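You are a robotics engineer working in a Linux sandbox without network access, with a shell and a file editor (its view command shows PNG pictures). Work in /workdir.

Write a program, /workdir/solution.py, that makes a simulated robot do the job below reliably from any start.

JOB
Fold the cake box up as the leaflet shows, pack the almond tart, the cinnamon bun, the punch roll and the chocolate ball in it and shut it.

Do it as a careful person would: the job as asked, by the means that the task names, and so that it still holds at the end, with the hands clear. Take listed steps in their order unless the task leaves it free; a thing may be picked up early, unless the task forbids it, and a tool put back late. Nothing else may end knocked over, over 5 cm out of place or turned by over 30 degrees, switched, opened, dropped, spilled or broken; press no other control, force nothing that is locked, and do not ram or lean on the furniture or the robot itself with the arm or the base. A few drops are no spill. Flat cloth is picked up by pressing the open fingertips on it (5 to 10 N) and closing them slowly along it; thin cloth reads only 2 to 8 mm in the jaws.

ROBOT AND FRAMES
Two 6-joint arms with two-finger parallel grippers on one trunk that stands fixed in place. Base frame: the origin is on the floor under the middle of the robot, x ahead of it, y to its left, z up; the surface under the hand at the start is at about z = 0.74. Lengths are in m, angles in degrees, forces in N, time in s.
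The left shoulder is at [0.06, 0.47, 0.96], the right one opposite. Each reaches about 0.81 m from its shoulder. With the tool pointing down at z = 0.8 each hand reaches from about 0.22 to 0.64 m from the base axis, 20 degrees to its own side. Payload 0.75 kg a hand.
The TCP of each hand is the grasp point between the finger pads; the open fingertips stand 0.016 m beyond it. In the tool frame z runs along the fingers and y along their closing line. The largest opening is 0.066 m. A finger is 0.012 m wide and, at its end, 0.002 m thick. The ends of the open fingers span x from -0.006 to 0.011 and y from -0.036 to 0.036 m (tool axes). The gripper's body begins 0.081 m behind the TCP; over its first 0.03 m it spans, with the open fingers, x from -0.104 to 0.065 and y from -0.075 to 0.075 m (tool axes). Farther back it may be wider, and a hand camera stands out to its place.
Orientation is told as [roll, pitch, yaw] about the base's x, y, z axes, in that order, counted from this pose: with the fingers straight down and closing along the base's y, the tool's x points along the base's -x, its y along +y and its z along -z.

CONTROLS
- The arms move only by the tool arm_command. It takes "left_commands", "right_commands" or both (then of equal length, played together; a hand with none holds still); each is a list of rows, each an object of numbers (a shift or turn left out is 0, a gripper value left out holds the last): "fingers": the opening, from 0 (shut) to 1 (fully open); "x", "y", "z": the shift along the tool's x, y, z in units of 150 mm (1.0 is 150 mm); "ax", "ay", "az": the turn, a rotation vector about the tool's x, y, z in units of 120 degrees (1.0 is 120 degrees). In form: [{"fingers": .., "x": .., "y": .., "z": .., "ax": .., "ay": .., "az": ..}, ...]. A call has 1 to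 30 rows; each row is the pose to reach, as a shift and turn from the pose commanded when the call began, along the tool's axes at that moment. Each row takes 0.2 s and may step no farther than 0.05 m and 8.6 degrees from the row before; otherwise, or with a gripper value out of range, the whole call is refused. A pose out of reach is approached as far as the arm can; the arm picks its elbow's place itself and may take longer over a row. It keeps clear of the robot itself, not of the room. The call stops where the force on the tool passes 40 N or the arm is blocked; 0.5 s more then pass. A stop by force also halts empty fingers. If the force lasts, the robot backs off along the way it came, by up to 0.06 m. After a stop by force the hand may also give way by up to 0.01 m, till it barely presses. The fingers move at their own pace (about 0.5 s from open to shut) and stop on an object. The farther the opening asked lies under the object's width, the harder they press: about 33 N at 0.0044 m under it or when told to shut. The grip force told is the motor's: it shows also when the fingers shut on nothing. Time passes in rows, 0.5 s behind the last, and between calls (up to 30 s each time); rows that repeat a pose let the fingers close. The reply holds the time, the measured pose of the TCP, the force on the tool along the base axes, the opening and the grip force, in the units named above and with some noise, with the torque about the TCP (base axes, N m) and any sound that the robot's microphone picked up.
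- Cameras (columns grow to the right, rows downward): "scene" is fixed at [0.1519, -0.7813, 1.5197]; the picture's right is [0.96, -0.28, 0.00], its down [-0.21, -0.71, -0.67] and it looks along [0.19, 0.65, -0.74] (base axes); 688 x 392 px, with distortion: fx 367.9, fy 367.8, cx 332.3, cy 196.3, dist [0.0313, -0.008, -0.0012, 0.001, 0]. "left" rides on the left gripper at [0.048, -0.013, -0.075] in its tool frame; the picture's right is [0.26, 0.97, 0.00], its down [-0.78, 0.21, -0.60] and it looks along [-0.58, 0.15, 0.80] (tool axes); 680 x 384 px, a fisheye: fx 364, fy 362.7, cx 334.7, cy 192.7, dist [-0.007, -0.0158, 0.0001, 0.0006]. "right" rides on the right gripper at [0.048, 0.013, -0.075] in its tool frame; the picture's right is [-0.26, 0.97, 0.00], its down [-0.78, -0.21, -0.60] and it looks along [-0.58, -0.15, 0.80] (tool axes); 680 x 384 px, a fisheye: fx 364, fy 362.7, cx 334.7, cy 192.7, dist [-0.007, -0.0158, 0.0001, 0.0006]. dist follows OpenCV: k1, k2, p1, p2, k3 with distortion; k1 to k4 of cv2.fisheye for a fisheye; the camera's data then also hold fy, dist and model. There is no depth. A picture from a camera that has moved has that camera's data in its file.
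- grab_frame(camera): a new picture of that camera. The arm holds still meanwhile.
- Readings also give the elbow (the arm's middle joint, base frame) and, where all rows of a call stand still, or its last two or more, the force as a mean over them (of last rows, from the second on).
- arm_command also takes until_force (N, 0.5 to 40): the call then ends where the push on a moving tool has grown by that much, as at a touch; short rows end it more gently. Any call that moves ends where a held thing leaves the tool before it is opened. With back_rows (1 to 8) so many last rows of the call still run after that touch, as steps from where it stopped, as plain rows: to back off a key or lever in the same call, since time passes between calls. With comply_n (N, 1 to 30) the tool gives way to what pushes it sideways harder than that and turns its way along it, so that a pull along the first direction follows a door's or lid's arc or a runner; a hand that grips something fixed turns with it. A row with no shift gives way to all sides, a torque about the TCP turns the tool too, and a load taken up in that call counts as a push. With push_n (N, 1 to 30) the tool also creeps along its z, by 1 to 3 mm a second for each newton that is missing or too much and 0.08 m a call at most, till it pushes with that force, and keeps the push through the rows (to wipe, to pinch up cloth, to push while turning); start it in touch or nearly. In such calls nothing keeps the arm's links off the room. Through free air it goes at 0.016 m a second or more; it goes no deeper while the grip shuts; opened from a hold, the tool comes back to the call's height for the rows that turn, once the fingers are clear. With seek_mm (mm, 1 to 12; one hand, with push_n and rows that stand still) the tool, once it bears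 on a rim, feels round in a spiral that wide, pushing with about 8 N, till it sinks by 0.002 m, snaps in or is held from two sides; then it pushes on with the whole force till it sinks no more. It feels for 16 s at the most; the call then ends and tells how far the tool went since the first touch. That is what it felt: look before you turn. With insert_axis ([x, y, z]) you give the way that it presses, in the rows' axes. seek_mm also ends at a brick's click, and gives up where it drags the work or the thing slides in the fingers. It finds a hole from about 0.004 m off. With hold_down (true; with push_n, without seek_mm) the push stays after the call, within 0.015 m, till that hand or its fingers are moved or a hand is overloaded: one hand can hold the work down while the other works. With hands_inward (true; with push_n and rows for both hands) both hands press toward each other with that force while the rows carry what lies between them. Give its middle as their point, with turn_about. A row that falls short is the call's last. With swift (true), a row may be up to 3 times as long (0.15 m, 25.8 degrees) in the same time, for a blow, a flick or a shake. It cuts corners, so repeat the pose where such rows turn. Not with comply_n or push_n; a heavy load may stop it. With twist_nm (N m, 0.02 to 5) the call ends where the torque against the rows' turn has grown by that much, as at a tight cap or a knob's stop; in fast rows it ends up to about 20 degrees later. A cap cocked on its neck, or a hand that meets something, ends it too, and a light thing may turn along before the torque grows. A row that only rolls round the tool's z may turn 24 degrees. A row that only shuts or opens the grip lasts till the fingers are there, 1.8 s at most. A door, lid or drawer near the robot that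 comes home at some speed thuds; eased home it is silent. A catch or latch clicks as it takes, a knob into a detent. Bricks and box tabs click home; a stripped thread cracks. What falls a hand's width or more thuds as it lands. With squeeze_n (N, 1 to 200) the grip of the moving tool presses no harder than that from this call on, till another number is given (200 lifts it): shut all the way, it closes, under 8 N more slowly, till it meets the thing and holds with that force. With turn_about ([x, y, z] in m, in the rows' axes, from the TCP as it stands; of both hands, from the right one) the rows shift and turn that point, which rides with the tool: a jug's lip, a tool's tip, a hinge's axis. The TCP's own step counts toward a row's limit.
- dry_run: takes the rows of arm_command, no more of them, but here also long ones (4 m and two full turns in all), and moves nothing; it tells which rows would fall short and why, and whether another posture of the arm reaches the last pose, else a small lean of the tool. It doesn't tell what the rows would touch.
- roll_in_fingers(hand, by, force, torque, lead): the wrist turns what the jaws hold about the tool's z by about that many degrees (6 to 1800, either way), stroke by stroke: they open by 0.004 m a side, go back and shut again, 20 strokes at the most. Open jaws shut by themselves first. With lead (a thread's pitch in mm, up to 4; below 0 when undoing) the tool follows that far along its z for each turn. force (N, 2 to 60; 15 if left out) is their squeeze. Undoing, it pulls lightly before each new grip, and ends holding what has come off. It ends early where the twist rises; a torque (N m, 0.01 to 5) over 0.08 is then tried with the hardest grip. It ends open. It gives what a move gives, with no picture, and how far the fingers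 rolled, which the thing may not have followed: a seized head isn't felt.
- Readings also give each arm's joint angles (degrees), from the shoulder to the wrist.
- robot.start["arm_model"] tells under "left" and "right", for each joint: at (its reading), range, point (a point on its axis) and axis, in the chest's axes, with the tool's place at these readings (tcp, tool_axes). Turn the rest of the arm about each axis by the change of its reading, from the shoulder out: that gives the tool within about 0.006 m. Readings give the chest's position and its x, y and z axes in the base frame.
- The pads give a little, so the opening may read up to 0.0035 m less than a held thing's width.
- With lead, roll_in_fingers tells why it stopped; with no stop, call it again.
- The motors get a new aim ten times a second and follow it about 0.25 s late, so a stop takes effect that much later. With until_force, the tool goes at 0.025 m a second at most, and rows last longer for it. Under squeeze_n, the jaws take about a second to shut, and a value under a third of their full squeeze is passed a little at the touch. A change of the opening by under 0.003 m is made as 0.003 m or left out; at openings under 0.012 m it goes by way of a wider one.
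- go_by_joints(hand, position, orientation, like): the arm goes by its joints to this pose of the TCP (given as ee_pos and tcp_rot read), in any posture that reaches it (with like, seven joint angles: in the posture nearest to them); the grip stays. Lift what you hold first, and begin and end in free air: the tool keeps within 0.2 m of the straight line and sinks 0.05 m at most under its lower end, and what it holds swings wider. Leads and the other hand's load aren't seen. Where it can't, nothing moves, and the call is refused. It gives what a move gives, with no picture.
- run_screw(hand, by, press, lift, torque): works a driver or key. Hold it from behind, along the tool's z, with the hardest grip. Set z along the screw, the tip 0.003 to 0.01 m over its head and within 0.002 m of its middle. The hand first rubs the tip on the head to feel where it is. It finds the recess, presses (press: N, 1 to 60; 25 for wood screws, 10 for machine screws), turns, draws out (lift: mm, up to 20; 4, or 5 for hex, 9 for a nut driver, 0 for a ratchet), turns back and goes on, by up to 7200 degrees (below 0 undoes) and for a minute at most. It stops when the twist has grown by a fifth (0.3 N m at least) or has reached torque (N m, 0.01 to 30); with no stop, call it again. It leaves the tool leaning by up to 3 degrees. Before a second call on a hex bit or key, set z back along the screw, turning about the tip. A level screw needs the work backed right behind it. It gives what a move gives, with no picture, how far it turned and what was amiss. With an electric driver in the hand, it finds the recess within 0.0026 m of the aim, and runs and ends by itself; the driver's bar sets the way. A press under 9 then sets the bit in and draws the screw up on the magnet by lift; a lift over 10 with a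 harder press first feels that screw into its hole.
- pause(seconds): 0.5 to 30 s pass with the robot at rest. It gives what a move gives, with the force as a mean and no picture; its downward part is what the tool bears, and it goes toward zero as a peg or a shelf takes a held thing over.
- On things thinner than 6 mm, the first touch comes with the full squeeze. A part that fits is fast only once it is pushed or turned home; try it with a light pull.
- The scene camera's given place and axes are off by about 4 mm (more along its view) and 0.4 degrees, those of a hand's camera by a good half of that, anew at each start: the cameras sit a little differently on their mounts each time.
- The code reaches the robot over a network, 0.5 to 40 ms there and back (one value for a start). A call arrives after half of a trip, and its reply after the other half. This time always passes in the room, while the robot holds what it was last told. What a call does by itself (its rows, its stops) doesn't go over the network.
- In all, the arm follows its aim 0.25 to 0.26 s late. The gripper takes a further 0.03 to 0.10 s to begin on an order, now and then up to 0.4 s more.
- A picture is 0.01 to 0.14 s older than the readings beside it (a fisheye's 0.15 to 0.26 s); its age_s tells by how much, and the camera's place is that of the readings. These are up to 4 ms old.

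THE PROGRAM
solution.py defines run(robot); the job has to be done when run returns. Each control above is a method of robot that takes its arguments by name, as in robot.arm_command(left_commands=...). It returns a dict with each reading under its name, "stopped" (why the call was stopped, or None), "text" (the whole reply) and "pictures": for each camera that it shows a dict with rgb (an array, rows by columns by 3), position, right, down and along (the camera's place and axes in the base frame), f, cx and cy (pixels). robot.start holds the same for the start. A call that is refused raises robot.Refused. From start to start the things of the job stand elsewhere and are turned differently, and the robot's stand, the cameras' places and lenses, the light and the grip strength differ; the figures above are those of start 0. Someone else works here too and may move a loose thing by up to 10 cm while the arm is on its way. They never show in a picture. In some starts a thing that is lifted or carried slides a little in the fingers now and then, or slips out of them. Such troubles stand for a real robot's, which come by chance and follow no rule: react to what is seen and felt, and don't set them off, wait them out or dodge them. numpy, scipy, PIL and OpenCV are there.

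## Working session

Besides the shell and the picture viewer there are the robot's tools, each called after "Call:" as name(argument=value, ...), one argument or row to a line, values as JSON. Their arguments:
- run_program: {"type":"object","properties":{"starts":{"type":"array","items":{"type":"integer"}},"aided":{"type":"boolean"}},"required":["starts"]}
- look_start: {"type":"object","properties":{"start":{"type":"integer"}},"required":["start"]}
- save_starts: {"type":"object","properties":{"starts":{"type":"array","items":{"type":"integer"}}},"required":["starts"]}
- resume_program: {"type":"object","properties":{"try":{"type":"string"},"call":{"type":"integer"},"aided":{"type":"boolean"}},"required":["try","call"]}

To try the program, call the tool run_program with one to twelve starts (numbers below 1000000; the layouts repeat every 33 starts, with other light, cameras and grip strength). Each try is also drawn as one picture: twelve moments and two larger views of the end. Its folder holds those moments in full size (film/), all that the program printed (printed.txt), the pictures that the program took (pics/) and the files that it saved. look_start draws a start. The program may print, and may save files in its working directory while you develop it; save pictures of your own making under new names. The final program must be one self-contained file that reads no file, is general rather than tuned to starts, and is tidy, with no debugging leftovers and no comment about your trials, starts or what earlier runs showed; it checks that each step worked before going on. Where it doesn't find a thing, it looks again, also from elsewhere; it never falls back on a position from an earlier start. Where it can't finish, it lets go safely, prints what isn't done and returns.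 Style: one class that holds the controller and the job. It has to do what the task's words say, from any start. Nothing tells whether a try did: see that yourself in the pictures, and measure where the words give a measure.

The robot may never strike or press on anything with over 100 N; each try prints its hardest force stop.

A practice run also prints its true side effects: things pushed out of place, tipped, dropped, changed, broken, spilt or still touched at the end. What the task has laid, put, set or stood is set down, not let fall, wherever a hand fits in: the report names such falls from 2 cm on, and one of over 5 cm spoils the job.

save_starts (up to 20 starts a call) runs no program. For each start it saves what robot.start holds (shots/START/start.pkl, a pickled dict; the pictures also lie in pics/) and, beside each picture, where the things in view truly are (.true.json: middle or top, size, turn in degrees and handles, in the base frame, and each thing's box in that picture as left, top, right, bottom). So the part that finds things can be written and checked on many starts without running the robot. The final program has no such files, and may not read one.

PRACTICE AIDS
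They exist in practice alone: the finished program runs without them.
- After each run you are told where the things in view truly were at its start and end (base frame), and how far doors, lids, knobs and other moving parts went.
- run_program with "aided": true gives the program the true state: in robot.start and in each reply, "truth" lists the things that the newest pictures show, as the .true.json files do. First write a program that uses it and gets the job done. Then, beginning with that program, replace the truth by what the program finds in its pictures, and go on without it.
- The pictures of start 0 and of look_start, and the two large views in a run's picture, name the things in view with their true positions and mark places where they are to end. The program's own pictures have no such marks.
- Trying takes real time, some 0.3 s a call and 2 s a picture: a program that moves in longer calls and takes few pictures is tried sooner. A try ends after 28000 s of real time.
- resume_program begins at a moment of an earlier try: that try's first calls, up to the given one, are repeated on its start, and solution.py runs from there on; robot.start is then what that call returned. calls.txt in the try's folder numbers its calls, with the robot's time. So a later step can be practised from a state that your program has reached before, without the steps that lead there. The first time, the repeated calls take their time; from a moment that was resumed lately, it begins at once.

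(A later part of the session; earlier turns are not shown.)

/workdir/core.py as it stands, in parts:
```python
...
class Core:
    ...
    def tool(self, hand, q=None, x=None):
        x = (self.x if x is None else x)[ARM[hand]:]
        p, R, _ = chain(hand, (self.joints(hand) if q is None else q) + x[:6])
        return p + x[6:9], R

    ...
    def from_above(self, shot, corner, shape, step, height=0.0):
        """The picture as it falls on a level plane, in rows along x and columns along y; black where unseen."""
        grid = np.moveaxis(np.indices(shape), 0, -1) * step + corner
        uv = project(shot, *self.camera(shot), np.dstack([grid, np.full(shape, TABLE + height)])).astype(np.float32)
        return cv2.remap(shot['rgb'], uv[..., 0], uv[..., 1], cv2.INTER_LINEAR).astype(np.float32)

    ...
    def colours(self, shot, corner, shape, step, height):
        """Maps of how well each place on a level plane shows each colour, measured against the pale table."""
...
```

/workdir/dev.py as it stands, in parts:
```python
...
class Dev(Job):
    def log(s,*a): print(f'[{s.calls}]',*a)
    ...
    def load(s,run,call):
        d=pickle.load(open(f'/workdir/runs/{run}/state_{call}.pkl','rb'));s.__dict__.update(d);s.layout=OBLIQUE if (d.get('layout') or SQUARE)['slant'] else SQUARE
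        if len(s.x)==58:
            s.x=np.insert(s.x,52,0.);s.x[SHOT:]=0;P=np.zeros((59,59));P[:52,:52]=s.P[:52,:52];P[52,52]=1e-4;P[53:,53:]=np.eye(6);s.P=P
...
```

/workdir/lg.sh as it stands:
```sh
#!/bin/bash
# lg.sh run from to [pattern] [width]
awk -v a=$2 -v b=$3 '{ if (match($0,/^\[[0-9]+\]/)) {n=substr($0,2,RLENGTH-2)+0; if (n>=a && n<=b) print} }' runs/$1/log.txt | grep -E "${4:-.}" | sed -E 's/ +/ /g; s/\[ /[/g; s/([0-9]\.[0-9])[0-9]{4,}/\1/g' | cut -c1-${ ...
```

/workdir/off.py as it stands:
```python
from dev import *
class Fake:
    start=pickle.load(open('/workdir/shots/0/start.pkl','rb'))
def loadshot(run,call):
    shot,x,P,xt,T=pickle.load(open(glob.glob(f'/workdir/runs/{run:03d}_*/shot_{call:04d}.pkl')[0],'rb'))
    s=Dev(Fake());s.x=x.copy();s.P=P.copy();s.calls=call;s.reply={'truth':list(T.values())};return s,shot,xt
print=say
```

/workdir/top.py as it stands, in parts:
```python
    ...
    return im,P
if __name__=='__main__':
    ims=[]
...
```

Call:
run_program(
  starts=[2,3,23,30],
  aided=true,
)

```text
start 2: the program ran to its end; ended at 273 s after 316 calls; force stops 0; side effects: punch roll broken; picture: runs/085_start2/film.png
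truly, at the start (base frame, m): cake box middle [0.383, -0.293, 0.741], turned 131.0 degrees; almond tart middle [0.511, -0.059, 0.752], turned -165.0 degrees; cake box inside top [0.383, -0.293, 0.742], turned 131.0 degrees; cinnamon bun middle [0.345, 0.038, 0.753], turned -76.0 degrees; punch roll middle [0.334, -0.075, 0.752], turned 93.0 degrees; chocolate ball middle [0.645, -0.131, 0.756], turned -16.0 degrees; cake box left side middle [0.456, -0.375, 0.741], turned to -0.0 degrees (shut 90.0, open 0.0); cake box front wall middle [0.469, -0.218, 0.741], turned to -0.0 degrees (shut 90.0, open 0.0); cake box leaflet middle [0.525, -0.481, 0.873], turned -136.0 degrees; cake box right side middle [0.311, -0.21, 0.741], turned to -0.0 degrees (shut 90.0, open 0.0); cake box back wall middle [0.298, -0.367, 0.741], turned to -0.0 degrees (shut 90.0, open 0.0); cake box wall top middle [0.49, -0.2, 0.741], turned to -0.0 degrees (shut 90.0, open 0.0); cake box left front ear middle [0.541, -0.3, 0.741], turned to -0.0 degrees (shut 90.0, open 0.0); cake box right front ear middle [0.397, -0.135, 0.741], turned to -0.0 degrees (shut 90.0, open 0.0); cake box left back ear middle [0.371, -0.449, 0.741], turned to 0.0 degrees (shut 90.0, open 0.0); cake box right back ear middle [0.227, -0.284, 0.741], turned to 0.0 degrees (shut 90.0, open 0.0)
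truly, at the end (base frame, m): cake box middle [0.383, -0.293, 0.741], turned 131.0 degrees; almond tart middle [0.525, 0.182, 0.752], turned -163.0 degrees; cake box inside top [0.383, -0.293, 0.742], turned 131.0 degrees; cinnamon bun middle [0.587, 0.121, 0.753], turned -76.0 degrees; punch roll middle [0.437, 0.164, 0.752], turned 131.0 degrees; chocolate ball middle [0.645, -0.131, 0.756], turned -16.0 degrees; cake box back wall middle [0.298, -0.367, 0.741], turned to -0.0 degrees (shut 90.0, open 0.0); cake box left back ear middle [0.371, -0.449, 0.741], turned to 0.0 degrees (shut 90.0, open 0.0); cake box lid middle [0.216, -0.439, 0.741], turned to 0.0 degrees (shut 90.0, open 0.0); cake box leaflet middle [0.525, -0.481, 0.873], turned -136.0 degrees; cake box left lid wing middle [0.279, -0.518, 0.741], turned to 0.0 degrees (shut 90.0, open 0.0); cake box right back ear middle [0.227, -0.284, 0.741], turned to 0.0 degrees (shut 90.0, open 0.0); cake box right lid wing middle [0.147, -0.366, 0.741], turned to 0.0 degrees (shut 90.0, open 0.0); cake box left side middle [0.456, -0.375, 0.741], turned to -0.0 degrees (shut 90.0, open 0.0); cake box right side middle [0.311, -0.21, 0.741], turned to -0.0 degrees (shut 90.0, open 0.0); cake box lid flap middle [0.136, -0.509, 0.741], turned to 0.0 degrees (shut 90.0, open 0.0)
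truly, parts that move: cake box left side turns from 90 (shut) to 0 (open) degrees: -0 at the start, -0 to -0 on the way, -0 at the end; cake box front wall turns from 90 (shut) to 0 (open) degrees: -0 at the start, -0 to -0 on the way, -0 at the end; cake box right side turns from 90 (shut) to 0 (open) degrees: -0 at the start, -0 to -0 on the way, -0 at the end; cake box back wall turns from 90 (shut) to 0 (open) degrees: -0 at the start, -0 to -0 on the way, -0 at the end; cake box wall top turns from 90 (shut) to 0 (open) degrees: -0 at the start, -0 to -0 on the way, -0 at the end; cake box left front ear turns from 90 (shut) to 0 (open) degrees: -0 at the start, -0 to -0 on the way, -0 at the end; cake box right front ear turns from 90 (shut) to 0 (open) degrees: -0 at the start, -0 to -0 on the way, -0 at the end; cake box left back ear turns from 90 (shut) to 0 (open) degrees: 0 at the start, 0 to 0 on the way, 0 at the end
TROUBLE in prepare the punch roll stays in the way call 314
checkpoints real 237

start 3: the program ran to its end; ended at 271 s after 324 calls; force stops 0; side effects: cinnamon bun broken; punch roll broken; picture: runs/085_start3/film.png
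truly, at the start (base frame, m): cake box middle [0.319, -0.183, 0.741], turned 137.0 degrees; almond tart middle [0.658, -0.099, 0.752], turned -138.0 degrees; cake box inside top [0.318, -0.183, 0.742], turned 137.0 degrees; cinnamon bun middle [0.52, -0.003, 0.753], turned 117.0 degrees; punch roll middle [0.492, 0.069, 0.752], turned -145.0 degrees; chocolate ball middle [0.556, -0.103, 0.756], turned -136.0 degrees; cake box leaflet middle [0.493, -0.472, 0.873], turned -126.0 degrees; cake box left side middle [0.399, -0.257, 0.741], turned to -0.0 degrees (shut 90.0, open 0.0); cake box left front ear middle [0.476, -0.174, 0.741], turned to -0.0 degrees (shut 90.0, open 0.0); cake box left back ear middle [0.322, -0.339, 0.741], turned to 0.0 degrees (shut 90.0, open 0.0); cake box right front ear middle [0.317, -0.025, 0.741], turned to -0.0 degrees (shut 90.0, open 0.0); cake box front wall middle [0.396, -0.1, 0.741], turned to -0.0 degrees (shut 90.0, open 0.0); cake box back wall middle [0.241, -0.265, 0.741], turned to -0.0 degrees (shut 90.0, open 0.0); cake box wall top middle [0.415, -0.079, 0.741], turned to -0.0 degrees (shut 90.0, open 0.0); cake box right side middle [0.239, -0.108, 0.741], turned to -0.0 degrees (shut 90.0, open 0.0); cake box inner wall middle [0.434, -0.059, 0.741], turned to -0.0 degrees (shut 90.0, open 0.0)
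truly, at the end (base frame, m): cake box middle [0.318, -0.181, 0.741], turned 137.0 degrees; almond tart middle [0.532, 0.179, 0.752], turned -137.0 degrees; cake box inside top [0.317, -0.182, 0.742], turned 137.0 degrees; cinnamon bun middle [0.622, 0.192, 0.753], turned 117.0 degrees; punch roll middle [0.6, 0.114, 0.747], turned 163.0 degrees; chocolate ball middle [0.556, -0.103, 0.756], turned -136.0 degrees; cake box leaflet middle [0.493, -0.472, 0.873], turned -126.0 degrees; cake box left lid wing middle [0.239, -0.416, 0.741], turned to 0.0 degrees (shut 90.0, open 0.0); cake box left back ear middle [0.322, -0.338, 0.741], turned to 0.0 degrees (shut 90.0, open 0.0); cake box lid middle [0.167, -0.345, 0.741], turned to 0.0 degrees (shut 90.0, open 0.0); cake box back wall middle [0.241, -0.264, 0.741], turned to 0.0 degrees (shut 90.0, open 0.0); cake box left side middle [0.398, -0.255, 0.741], turned to -0.0 degrees (shut 90.0, open 0.0); cake box right back ear middle [0.161, -0.19, 0.741], turned to 0.0 degrees (shut 90.0, open 0.0); cake box left front ear middle [0.475, -0.171, 0.741], turned to 0.0 degrees (shut 90.0, open 0.0); cake box right side middle [0.237, -0.107, 0.741], turned to 0.0 degrees (shut 90.0, open 0.0); cake box front wall middle [0.394, -0.097, 0.741], turned to 0.0 degrees (shut 90.0, open 0.0)
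truly, parts that move: cake box left side turns from 90 (shut) to 0 (open) degrees: -0 at the start, -0 to -0 on the way, -0 at the end; cake box left front ear turns from 90 (shut) to 0 (open) degrees: -0 at the start, -0 to -0 on the way, 0 at the end; cake box left back ear turns from 90 (shut) to 0 (open) degrees: 0 at the start, 0 to 0 on the way, 0 at the end; cake box right front ear turns from 90 (shut) to 0 (open) degrees: -0 at the start, -0 to -0 on the way, 0 at the end; cake box front wall turns from 90 (shut) to 0 (open) degrees: -0 at the start, -0 to -0 on the way, 0 at the end; cake box back wall turns from 90 (shut) to 0 (open) degrees: -0 at the start, -0 to -0 on the way, 0 at the end; cake box wall top turns from 90 (shut) to 0 (open) degrees: -0 at the start, -0 to -0 on the way, -0 at the end; cake box right side turns from 90 (shut) to 0 (open) degrees: -0 at the start, -0 to -0 on the way, 0 at the end
TROUBLE in prepare the punch roll stays in the way call 322
checkpoints real 234

start 23: the program ran to its end; ended at 483 s after 426 calls; force stops 0; side effects: none; picture: runs/085_start23/film.png
truly, at the start (base frame, m): cake box middle [0.309, -0.1, 0.741], turned 127.0 degrees; almond tart middle [0.516, 0.062, 0.752], turned 40.0 degrees; cake box inside top [0.308, -0.101, 0.742], turned 127.0 degrees; cinnamon bun middle [0.685, 0.146, 0.753], turned -47.0 degrees; punch roll middle [0.557, 0.194, 0.752], turned -79.0 degrees; chocolate ball middle [0.599, 0.107, 0.756], turned 108.0 degrees; cake box front wall middle [0.4, -0.033, 0.741], turned to -0.0 degrees (shut 90.0, open 0.0); cake box left side middle [0.375, -0.188, 0.741], turned to -0.0 degrees (shut 90.0, open 0.0); cake box wall top middle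 [0.423, -0.016, 0.741], turned to -0.0 degrees (shut 90.0, open 0.0); cake box right side middle [0.244, -0.013, 0.741], turned to -0.0 degrees (shut 90.0, open 0.0); cake box right front ear middle [0.336, 0.055, 0.741], turned to -0.0 degrees (shut 90.0, open 0.0); cake box left front ear middle [0.466, -0.12, 0.741], turned to -0.0 degrees (shut 90.0, open 0.0); cake box back wall middle [0.219, -0.168, 0.741], turned to -0.0 degrees (shut 90.0, open 0.0); cake box inner wall middle [0.445, 0.001, 0.741], turned to -0.0 degrees (shut 90.0, open 0.0); cake box left back ear middle [0.284, -0.255, 0.741], turned to 0.0 degrees (shut 90.0, open 0.0); cake box right back ear middle [0.154, -0.08, 0.741], turned to 0.0 degrees (shut 90.0, open 0.0)
truly, at the end (base frame, m): cake box middle [0.346, -0.163, 0.741], turned 134.0 degrees; almond tart middle [0.565, 0.289, 0.752], turned 37.0 degrees; cake box inside top [0.345, -0.163, 0.742], turned 134.0 degrees; cinnamon bun middle [0.627, 0.371, 0.753], turned -46.0 degrees; punch roll middle [0.557, 0.194, 0.752], turned -79.0 degrees; chocolate ball middle [0.599, 0.107, 0.756], turned 108.0 degrees; cake box left back ear middle [0.331, -0.307, 0.766], turned to -13.8 degrees (shut 90.0, open 0.0); cake box left lid wing middle [0.255, -0.393, 0.741], turned to 0.1 degrees (shut 90.0, open 0.0); cake box lid middle [0.187, -0.318, 0.741], turned to -0.0 degrees (shut 90.0, open 0.0); cake box leaflet middle [0.556, -0.344, 0.873], turned -145.0 degrees; cake box back wall middle [0.265, -0.242, 0.741], turned to 0.0 degrees (shut 90.0, open 0.0); cake box left side middle [0.406, -0.224, 0.767], turned to 84.2 degrees (shut 90.0, open 0.0); cake box lid flap middle [0.112, -0.392, 0.741], turned to 0.0 degrees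 (shut 90.0, open 0.0); cake box right back ear middle [0.202, -0.175, 0.766], turned to -11.7 degrees (shut 90.0, open 0.0); cake box right lid wing middle [0.114, -0.249, 0.741], turned to 1.2 degrees (shut 90.0, open 0.0); cake box right side middle [0.286, -0.101, 0.767], turned to 83.6 degrees (shut 90.0, open 0.0)
truly, parts that move: cake box front wall turns from 90 (shut) to 0 (open) degrees: -0 at the start, -0.1 to 0.5 on the way, 0.3 at the end; cake box left side turns from 90 (shut) to 0 (open) degrees: -0 at the start, -0 to 155 on the way, 84.2 at the end; cake box wall top turns from 90 (shut) to 0 (open) degrees: -0 at the start, -0.1 to 0.1 on the way, 0.1 at the end; cake box right side turns from 90 (shut) to 0 (open) degrees: -0 at the start, -0 to 154.2 on the way, 83.6 at the end; cake box right front ear turns from 90 (shut) to 0 (open) degrees: -0 at the start, -28 to 0.1 on the way, -11.3 at the end; cake box left front ear turns from 90 (shut) to 0 (open) degrees: -0 at the start, -31.3 to 0.3 on the way, -13.4 at the end; cake box back wall turns from 90 (shut) to 0 (open) degrees: -0 at the start, -0.1 to 1.8 on the way, 0 at the end; cake box inner wall turns from 90 (shut) to 0 (open) degrees: -0 at the start, -0.1 to 0.1 on the way, 0.1 at the end
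TROUBLE in fold_front_ears a place is out of reach call 425
checkpoints 172 411 real 495

start 30: the program ran to its end; ended at 283 s after 311 calls; force stops 0; side effects: chocolate ball on the floor; cinnamon bun broken; almond tart broken; chocolate ball was dropped, not set down; chocolate ball was let fall 73 cm into its place; picture: runs/085_start30/film.png
truly, at the start (base frame, m): cake box middle [0.333, -0.13, 0.741], turned 138.0 degrees; almond tart middle [0.466, -0.026, 0.754], turned -95.0 degrees; cake box inside top [0.332, -0.131, 0.742], turned 138.0 degrees; cinnamon bun middle [0.573, -0.009, 0.753], turned -43.0 degrees; punch roll middle [0.678, 0.13, 0.752], turned 117.0 degrees; chocolate ball middle [0.542, 0.1, 0.756], turned -70.0 degrees; cake box right front ear middle [0.328, 0.028, 0.741], turned to -0.0 degrees (shut 90.0, open 0.0); cake box inner wall middle [0.447, -0.004, 0.741], turned to 0.0 degrees (shut 90.0, open 0.0); cake box wall top middle [0.428, -0.025, 0.741], turned to 0.0 degrees (shut 90.0, open 0.0); cake box front wall middle [0.409, -0.046, 0.741], turned to -0.0 degrees (shut 90.0, open 0.0); cake box right side middle [0.252, -0.056, 0.741], turned to -0.0 degrees (shut 90.0, open 0.0); cake box left side middle [0.414, -0.203, 0.741], turned to 0.0 degrees (shut 90.0, open 0.0); cake box back wall middle [0.257, -0.214, 0.741], turned to -0.0 degrees (shut 90.0, open 0.0); cake box right back ear middle [0.176, -0.14, 0.741], turned to 0.0 degrees (shut 90.0, open 0.0); cake box left front ear middle [0.49, -0.118, 0.741], turned to 0.0 degrees (shut 90.0, open 0.0); cake box left back ear middle [0.338, -0.286, 0.741], turned to 0.0 degrees (shut 90.0, open 0.0)
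truly, at the end (base frame, m): cake box middle [0.332, -0.126, 0.741], turned 138.0 degrees; almond tart middle [0.465, 0.206, 0.752], turned -98.0 degrees; cake box inside top [0.331, -0.127, 0.742], turned 138.0 degrees; cinnamon bun middle [0.558, 0.213, 0.753], turned -44.0 degrees; punch roll middle [0.586, 0.306, 0.753], turned 124.0 degrees; chocolate ball middle [0.309, 0.351, 0.016], turned -70.0 degrees; cake box left lid wing middle [0.257, -0.363, 0.741], turned to 0.0 degrees (shut 90.0, open 0.0); cake box left back ear middle [0.339, -0.283, 0.741], turned to 0.0 degrees (shut 90.0, open 0.0); cake box lid middle [0.184, -0.293, 0.741], turned to 0.0 degrees (shut 90.0, open 0.0); cake box leaflet middle [0.557, -0.322, 0.873], turned -135.0 degrees; cake box lid flap middle [0.114, -0.372, 0.741], turned to 0.0 degrees (shut 90.0, open 0.0); cake box back wall middle [0.257, -0.211, 0.741], turned to -0.0 degrees (shut 90.0, open 0.0); cake box left side middle [0.414, -0.199, 0.741], turned to 0.0 degrees (shut 90.0, open 0.0); cake box right lid wing middle [0.106, -0.229, 0.741], turned to 0.0 degrees (shut 90.0, open 0.0); cake box right back ear middle [0.176, -0.138, 0.741], turned to 0.0 degrees (shut 90.0, open 0.0)
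truly, parts that move: cake box right front ear turns from 90 (shut) to 0 (open) degrees: -0 at the start, -0 to -0 on the way, -0 at the end; cake box inner wall turns from 90 (shut) to 0 (open) degrees: 0 at the start, 0 to 0 on the way, 0 at the end; cake box wall top turns from 90 (shut) to 0 (open) degrees: 0 at the start, 0 to 0 on the way, -0 at the end; cake box front wall turns from 90 (shut) to 0 (open) degrees: -0 at the start, -0 to -0 on the way, -0 at the end; cake box right side turns from 90 (shut) to 0 (open) degrees: -0 at the start, -0 to -0 on the way, 0 at the end; cake box left side turns from 90 (shut) to 0 (open) degrees: 0 at the start, 0 to 0 on the way, 0 at the end; cake box back wall turns from 90 (shut) to 0 (open) degrees: -0 at the start, -0 to -0 on the way, -0 at the end; cake box right back ear turns from 90 (shut) to 0 (open) degrees: 0 at the start, 0 to 0 on the way, 0 at the end
TROUBLE in prepare the chocolate ball is not found call 310
checkpoints real 260
```

```bash
cd /workdir && for s in 2 3 30; do echo == $s; ./lg.sh 085_start$s 0 330 "aside|gripped|layout|NEAR|STOP|scan" 300 | sed -E 's/\| box.*//; s/tips \[[^]]* ([-0-9.]+) ?\] \[[^]]* ([-0-9.]+) ?\]/z \1 \2/; s/ F .*//; s/array//g' | awk '/gripped/{sub(/^.*gripped:/,""); printf "%s;",$0; next}{printf "\n%s",$0}' | cut -c1-240; echo; done
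```

```text
== 2

[50] scan {'almon': (0.67, ([517. , -61.5, 11.9])), 'cinna': (0.92, ([351.8, 37.3, 0. ])), 'punch': (0.96, ([340.3, -73.6, -87.7])), 'choco': (0.87, ([652.4, -131.9, 0. ]))}
[50] layout 0.0
[63] aside almond tart right [516.7 -60.8] [420. -20.] [-0.1 0.1 -1. ] 66 z 7. 4.4 op 36.7 g 3.9; z 6.9 4.5 op 36.1 g 3.0;
[92] aside almond tart left [419.3 -19.4] [530. 180.] [0. 0.1 -1. ] 66 z 9.2 5.4 op 38.4 g 6.8; z 8.4 4.8 op 37.6 g 1.3;
[129] aside cinnamon bun left [348.3 39.8] [590. 120.] [-0.3 -0. -1. ] 66 z 4.7 6.3 op 46.7 g 8.4; z 4.7 6.3 op 46.7 g 2.5;
[159] aside punch roll left [337.5 -77.3] [440. 170.] [-0.1 0.1 -1. ] 47.0 z 6.1 4.7 op 21.3 g 1.5;
[167] STOP stopped in row 1 (left hand): the held thing left the tool; the commanded pose is now the measured one: z 6.3 4.8 op 20.9 g 0.3 z 5.7 4.4 op 20.9 g 0.4; z 5.3 4.1 op 19.2 g 2.2; z 5.3 4.1 op 19.2 g 2.3;
[189] aside punch roll left [436.8 175.6] [440. 170.] [0. 0. -1.] 47.0 z 3.4 3.5 op 22.2 g 0.1; z 3.4 3.5 op 22.2 g 0.0; z 2.8 2.9 op 17.5 g 25.8;
[198] STOP stopped in row 1 (left hand): the held thing left the tool; the commanded pose is now the measured one: z 2.9 3. op 17.5 g 0.0 z 2.3 2.4 op 17.7 g 0.4; z 1.5 1.6 op 15.6 g 2.4;
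[219] aside punch roll left [436.4 169. ] [440. 170.] [0. 0. -1.] 47.0 z 3.6 3.6 op 20.7 g 0.1; z 3.6 3.6 op 20.7 g 0.2; z 3.6 3.6 op 18.1 g 0.5; z 3.6 3.6 op 17.9 g 0.1;
[230] STOP stopped in row 3 (left hand): the held thing left the tool; the commanded pose is now the measured one: z 3.5 3.4 op 15.0 g 0.0 z 2.5 2.6 op 15.0 g 0.0;
[247] aside punch roll left [436.4 169. ] [440. 170.] [0. 0. -1.] 47.0 z 3.3 3.3 op 22.0 g 0.1; z 3.3 3.3 op 22.0 g 0.0; z 2. 2. op 18.1 g 0.0; z 2. 2. op 18.1 g 0.1; z 1.9 1.9 op 14.3 g 0.7;
[276] aside punch roll left [437.4 168.9] [440. 170.] [0. 0. -1.] 47.0 z 2.3 2.3 op 22.2 g 0.1; z 2.3 2.3 op 22.2 g 0.0; z 2.3 2.3 op 18.2 g 0.6; z 2.3 2.3 op 18.2 g 0.4; z 2.3 2.3 op 14.4 g 0.0;
[301] aside punch roll left [438.2 165.9] [440. 170.] [0. 0. -1.] 47.0 z 3.4 3.4 op 21.9 g 0.0; z 3.4 3.4 op 21.9 g 0.1; z 3.5 3.5 op 17.9 g 0.0; z 3.5 3.5 op 17.9 g 0.1; z 3.5 3.5 op 15.0 g 0.0;

== 3

[50] scan {'almon': (0.61, ([658.8, -95.6, 43.7])), 'cinna': (0.9, ([518.2, 0.1, 0. ])), 'punch': (0.96, ([490.3, 73.7, 35. ])), 'choco': (0.81, ([558.4, -99.9, 0. ]))}
[50] layout 0.0
[62] aside almond tart right [658.8 -96.4] [380. 10.] [-0.6 -0.1 -0.8] 66 z 5.7 9.9 op 36.0 g 1.6;
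[70] STOP stopped in row 3 (right hand): the held thing left the tool; the commanded pose is now the measured one: z 5.6 9.8 op 36.0 g 4.4 z 4.6 8.9 op 36.0 g 5.1;
[92] aside almond tart left [376.9 12.7] [530. 180.] [0. 0. -1.] 66
[98] STOP stopped in row 8 (left hand): the held thing left the tool; the commanded pose is now the measured one: z 3.1 3.3 op 35.4 g 1.4
[99] STOP stopped in row 3 (left hand): the held thing left the tool; the commanded pose is now the measured one: z 3.1 3.1 op 35.0 g 2.3 z 3. 3. op 35.0 g 1.4; z 3. 3. op 35.0 g 1.9;
[131] aside cinnamon bun left [518.7 -0.5] [620. 190.] [-0.4 0. -0.9] 66 z 6.3 4.9 op 46.2 g 2.4;
[139] STOP stopped in row 2 (left hand): the held thing left the tool; the commanded pose is now the measured one: z 6.3 5. op 45.6 g 0.5 z 5.2 3.9 op 46.2 g 1.2;
[141] STOP stopped in row 3 (left hand): the held thing left the tool; the commanded pose is now the measured one: z 5.2 4.1 op 43.2 g 2.3 z 5.3 4.2 op 43.2 g 2.5; z 5.4 4.1 op 43.2 g 2.1;
[166] aside punch roll left [491.2 73.7] [600. 110.] [0.1 0.3 -1. ] 38.4
[173] STOP stopped in row 10 (left hand): the held thing left the tool; the commanded pose is now the measured one: z 13.2 6.8 op 20.7 g 0.5 z 13.1 6.6 op 21.1 g 0.2; z 13.1 6.6 op 21.1 g 0.7;
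[176] STOP stopped in row 3 (left hand): the held thing left the tool; the commanded pose is now the measured one: z 11.5 6.1 op 18.0 g 0.0 z 11.8 6.3 op 18.0 g 0.1; z 11.8 6.3 op 18.0 g 0.1;
[179] STOP stopped in row 3 (left hand): the held thing left the tool; the commanded pose is now the measured one: z 11.4 7. op 14.6 g 0.1 z 12.1 7.6 op 14.6 g 0.1;
[197] aside punch roll left [490.2 72.5] [600. 110.] [0.1 0.3 -1. ] 38.5 z 12.9 7. op 19.4 g 0.2; z 12.9 7. op 19.4 g 0.1; z 12. 7. op 16.7 g 0.3; z 12. 7. op 16.7 g 0.1; z 11.9 7.1 op 16.0 g 0.2;
[224] aside punch roll left [490.3 73.2] [600. 110.] [-0.1 -0.3 -0.9] 36.1 z 6.6 13.8 op 20.4 g 0.1; z 6.6 13.8 op 20.4 g 0.1; z 7.4 13.1 op 16.3 g 0.0; z 7.4 13.1 op 16.3 g 0.1; z 7.5 13.1 op 16.0 g 0.0;
[252] aside punch roll left [488.3 73.7] [600. 110.] [-0.1 -0.3 -0.9] 36.2 z 6.5 13.7 op 20.4 g 0.1; z 6.5 13.7 op 20.4 g 0.1; z 6.8 12.4 op 16.3 g 0.3; z 6.8 12.4 op 16.3 g 0.3; z 7.1 12.7 op 16.0 g 0.0;
[280] aside punch roll left [488.4 73.6] [600. 110.] [0.2 0.2 -1. ] 41.8 z 11.2 6.3 op 20.4 g 0.0; z 11.2 6.3 op 20.4 g 0.0; z 10.8 7. op 16.3 g 0.1; z 10.8 7. op 16.3 g 0.1; z 11.8 8.3 op 14.6 g 0.1;
[307] aside punch roll left [488.8 74.1] [600. 110.] [-0.3 -0.2 -0.9] 46.1 z 5.7 9.1 op 20.7 g 0.0; z 5.7 9.1 op 20.7 g 0.1; z 5.8 8.6 op 16.7 g 0.4; z 5.8 8.6 op 16.7 g 0.5; z 6.2 8.5 op 13.3 g 2.1;

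== 30

[50] scan {'almon': (0.55, None), 'cinna': (0.77, ([574.7, -6.6, 0. ])), 'punch': (0.9, ([678.9, 127.8, -60.4])), 'choco': (0.94, ([544.5, 100.3, 0. ]))}
[50] layout 0.4
[67] scan {'almon': (0.58, ([469. , -24.1, 88.7]))}
[81] aside almond tart left [468.7 -26.7] [470. 200.] [-0.2 0.2 -1. ] 62.4
[87] STOP stopped in row 10 (left hand): the held thing left the tool; the commanded pose is now the measured one: z 14.1 6.5 op 35.3 g 1.0 z 12.4 5.2 op 35.3 g 1.0; z 12.4 5.3 op 35.3 g 1.4;
[119] aside cinnamon bun right [574.5 -9.6] [370. 10.] [-0.5 -0.1 -0.8] 66
[126] STOP stopped in row 10 (right hand): the held thing left the tool; the commanded pose is now the measured one: z 5.2 8.8 op 46.2 g 1.6 z 5.1 8.5 op 46.2 g 1.1; z 5.1 8.5 op 46.2 g 1.5;
[156] aside cinnamon bun left [365.8 16.2] [560. 210.] [0. 0. -1.] 66
[163] STOP stopped in row 10 (left hand): the held thing left the tool; the commanded pose is now the measured one: z 3.5 3.4 op 44.6 g 2.4 z 3.5 3.4 op 44.6 g 2.7; z 3.5 3.4 op 44.6 g 2.6;
[186] aside punch roll left [679.1 128.3] [590. 300.] [-0.5 0.3 -0.8] 35.8 z 15.6 7.7 op 22.1 g 2.4; z 15.6 7.7 op 22.1 g 2.8;
[224] aside chocolate ball left [542.9 101. ] [310. 350.] [-0.2 -0. -1. ] 60.0 z 4. 4.9 op 38.0 g 3.7; z 4. 4.9 op 38.0 g 3.5;
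[276] scan {'choco': (0.55, None)}
[293] scan {'choco': (0.55, None)}
[310] scan {'choco': (0.55, None)}
```

```bash
cd /workdir && cat > t23.py <<'E'
from off import *
import sys
rows=[]
for k in (2,3,23,30):
    ims=[];bare=np.zeros(MAP_SHAPE,np.float32)
    for f in sorted(glob.glob(f'runs/085_start{k}/shot_*.pkl')):
        shot,x,P,xt,T=pickle.load(open(f,'rb'));s=Dev(Fake());s.x=x
        if shot['name']=='scene' or int(f[-8:-4])>60: continue
        p,R=s.tool(shot['name'],shot['joints'])
        if p[2]<985: continue
        if len(ims)<3: ims.append(s.from_above(shot,MAP_CORNER,(216,232),2.5).astype(np.uint8)[::-1,::-1,::-1])
        bare=np.maximum(bare,s.colours(shot,MAP_CORNER,MAP_SHAPE,MAP_STEP,0)['bare'])
    ims.append(cv2.cvtColor(cv2.resize(np.uint8(bare*255)[::-1,::-1],None,fx=4,fy=4,interpolation=0),cv2.COLOR_GRAY2BGR));rows.append(np.hstack(ims))
cv2.imwrite('v.jpg',np.vstack(rows))
E
python3 t23.py
```

```text
(no output)
```

View /workdir/v.jpg

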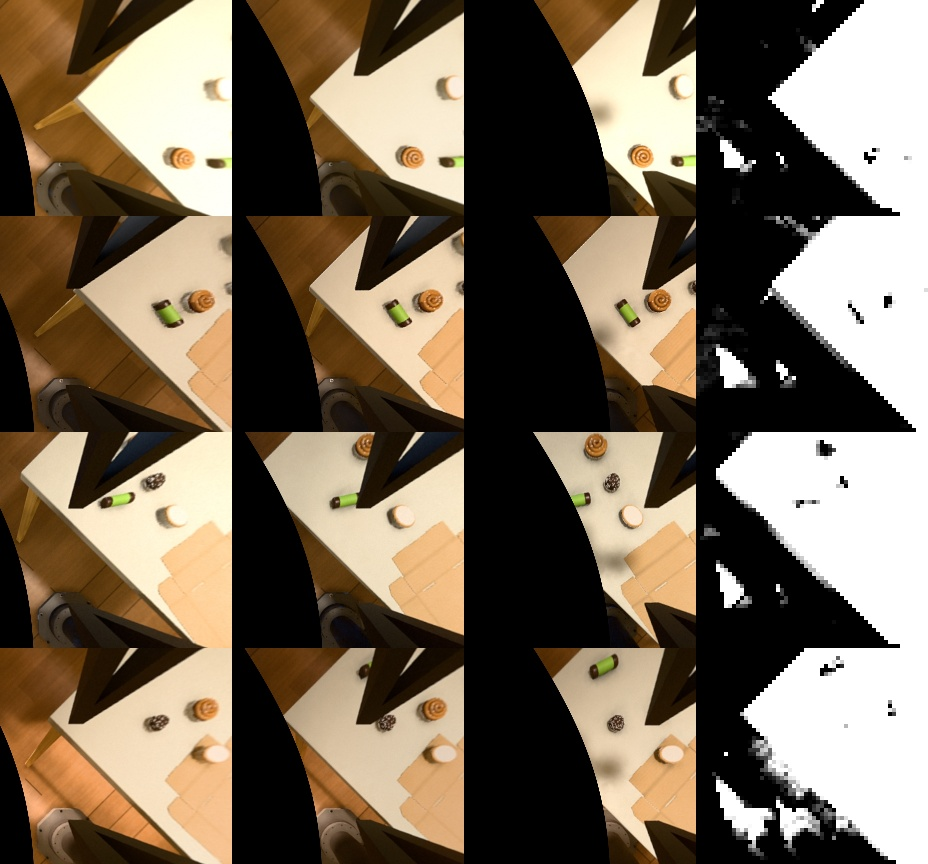

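```bash
cd /workdir && cat > t24.py <<'E'
from off import *
import sys,re
def crops(run,name,most=8):
    ims=[]
    for l in open(f'runs/{run}/log.txt'):
        m=re.match(rf'\[(\d+)\] pastry {name}\D*\d\.\d+ \[ *([-\d.]+) +([-\d.]+) +([-\d.]+)',l)
        if m and len(ims)<most:
            shot,x,P,xt,T=pickle.load(open(f'runs/{run}/shot_{int(m[1]):04d}.pkl','rb'));s=Dev(Fake());s.x=x
            im=s.from_above(shot,np.array([float(m[2]),float(m[3])])-45,(160,160),90/160,17).astype(np.uint8)[...,::-1].copy()
            im=cv2.warpAffine(im,cv2.getRotationMatrix2D((80,80),-float(m[4]),1),(160,160));cv2.putText(im,m[1],(2,12),0,.45,(0,0,255));ims.append(im)
    return np.hstack(ims+[np.zeros((160,160,3),np.uint8)]*(most-len(ims)))
if __name__=='__main__': cv2.imwrite('v.jpg',np.vstack([crops(*a.split(':')) for a in sys.argv[1:]]))
E
python3 t24.py 085_start3:punch 083_start29:punch 083_start24:punch 083_start21:punch 078_start11:cinn 085_start30:almond
```

```text
(no output)
```

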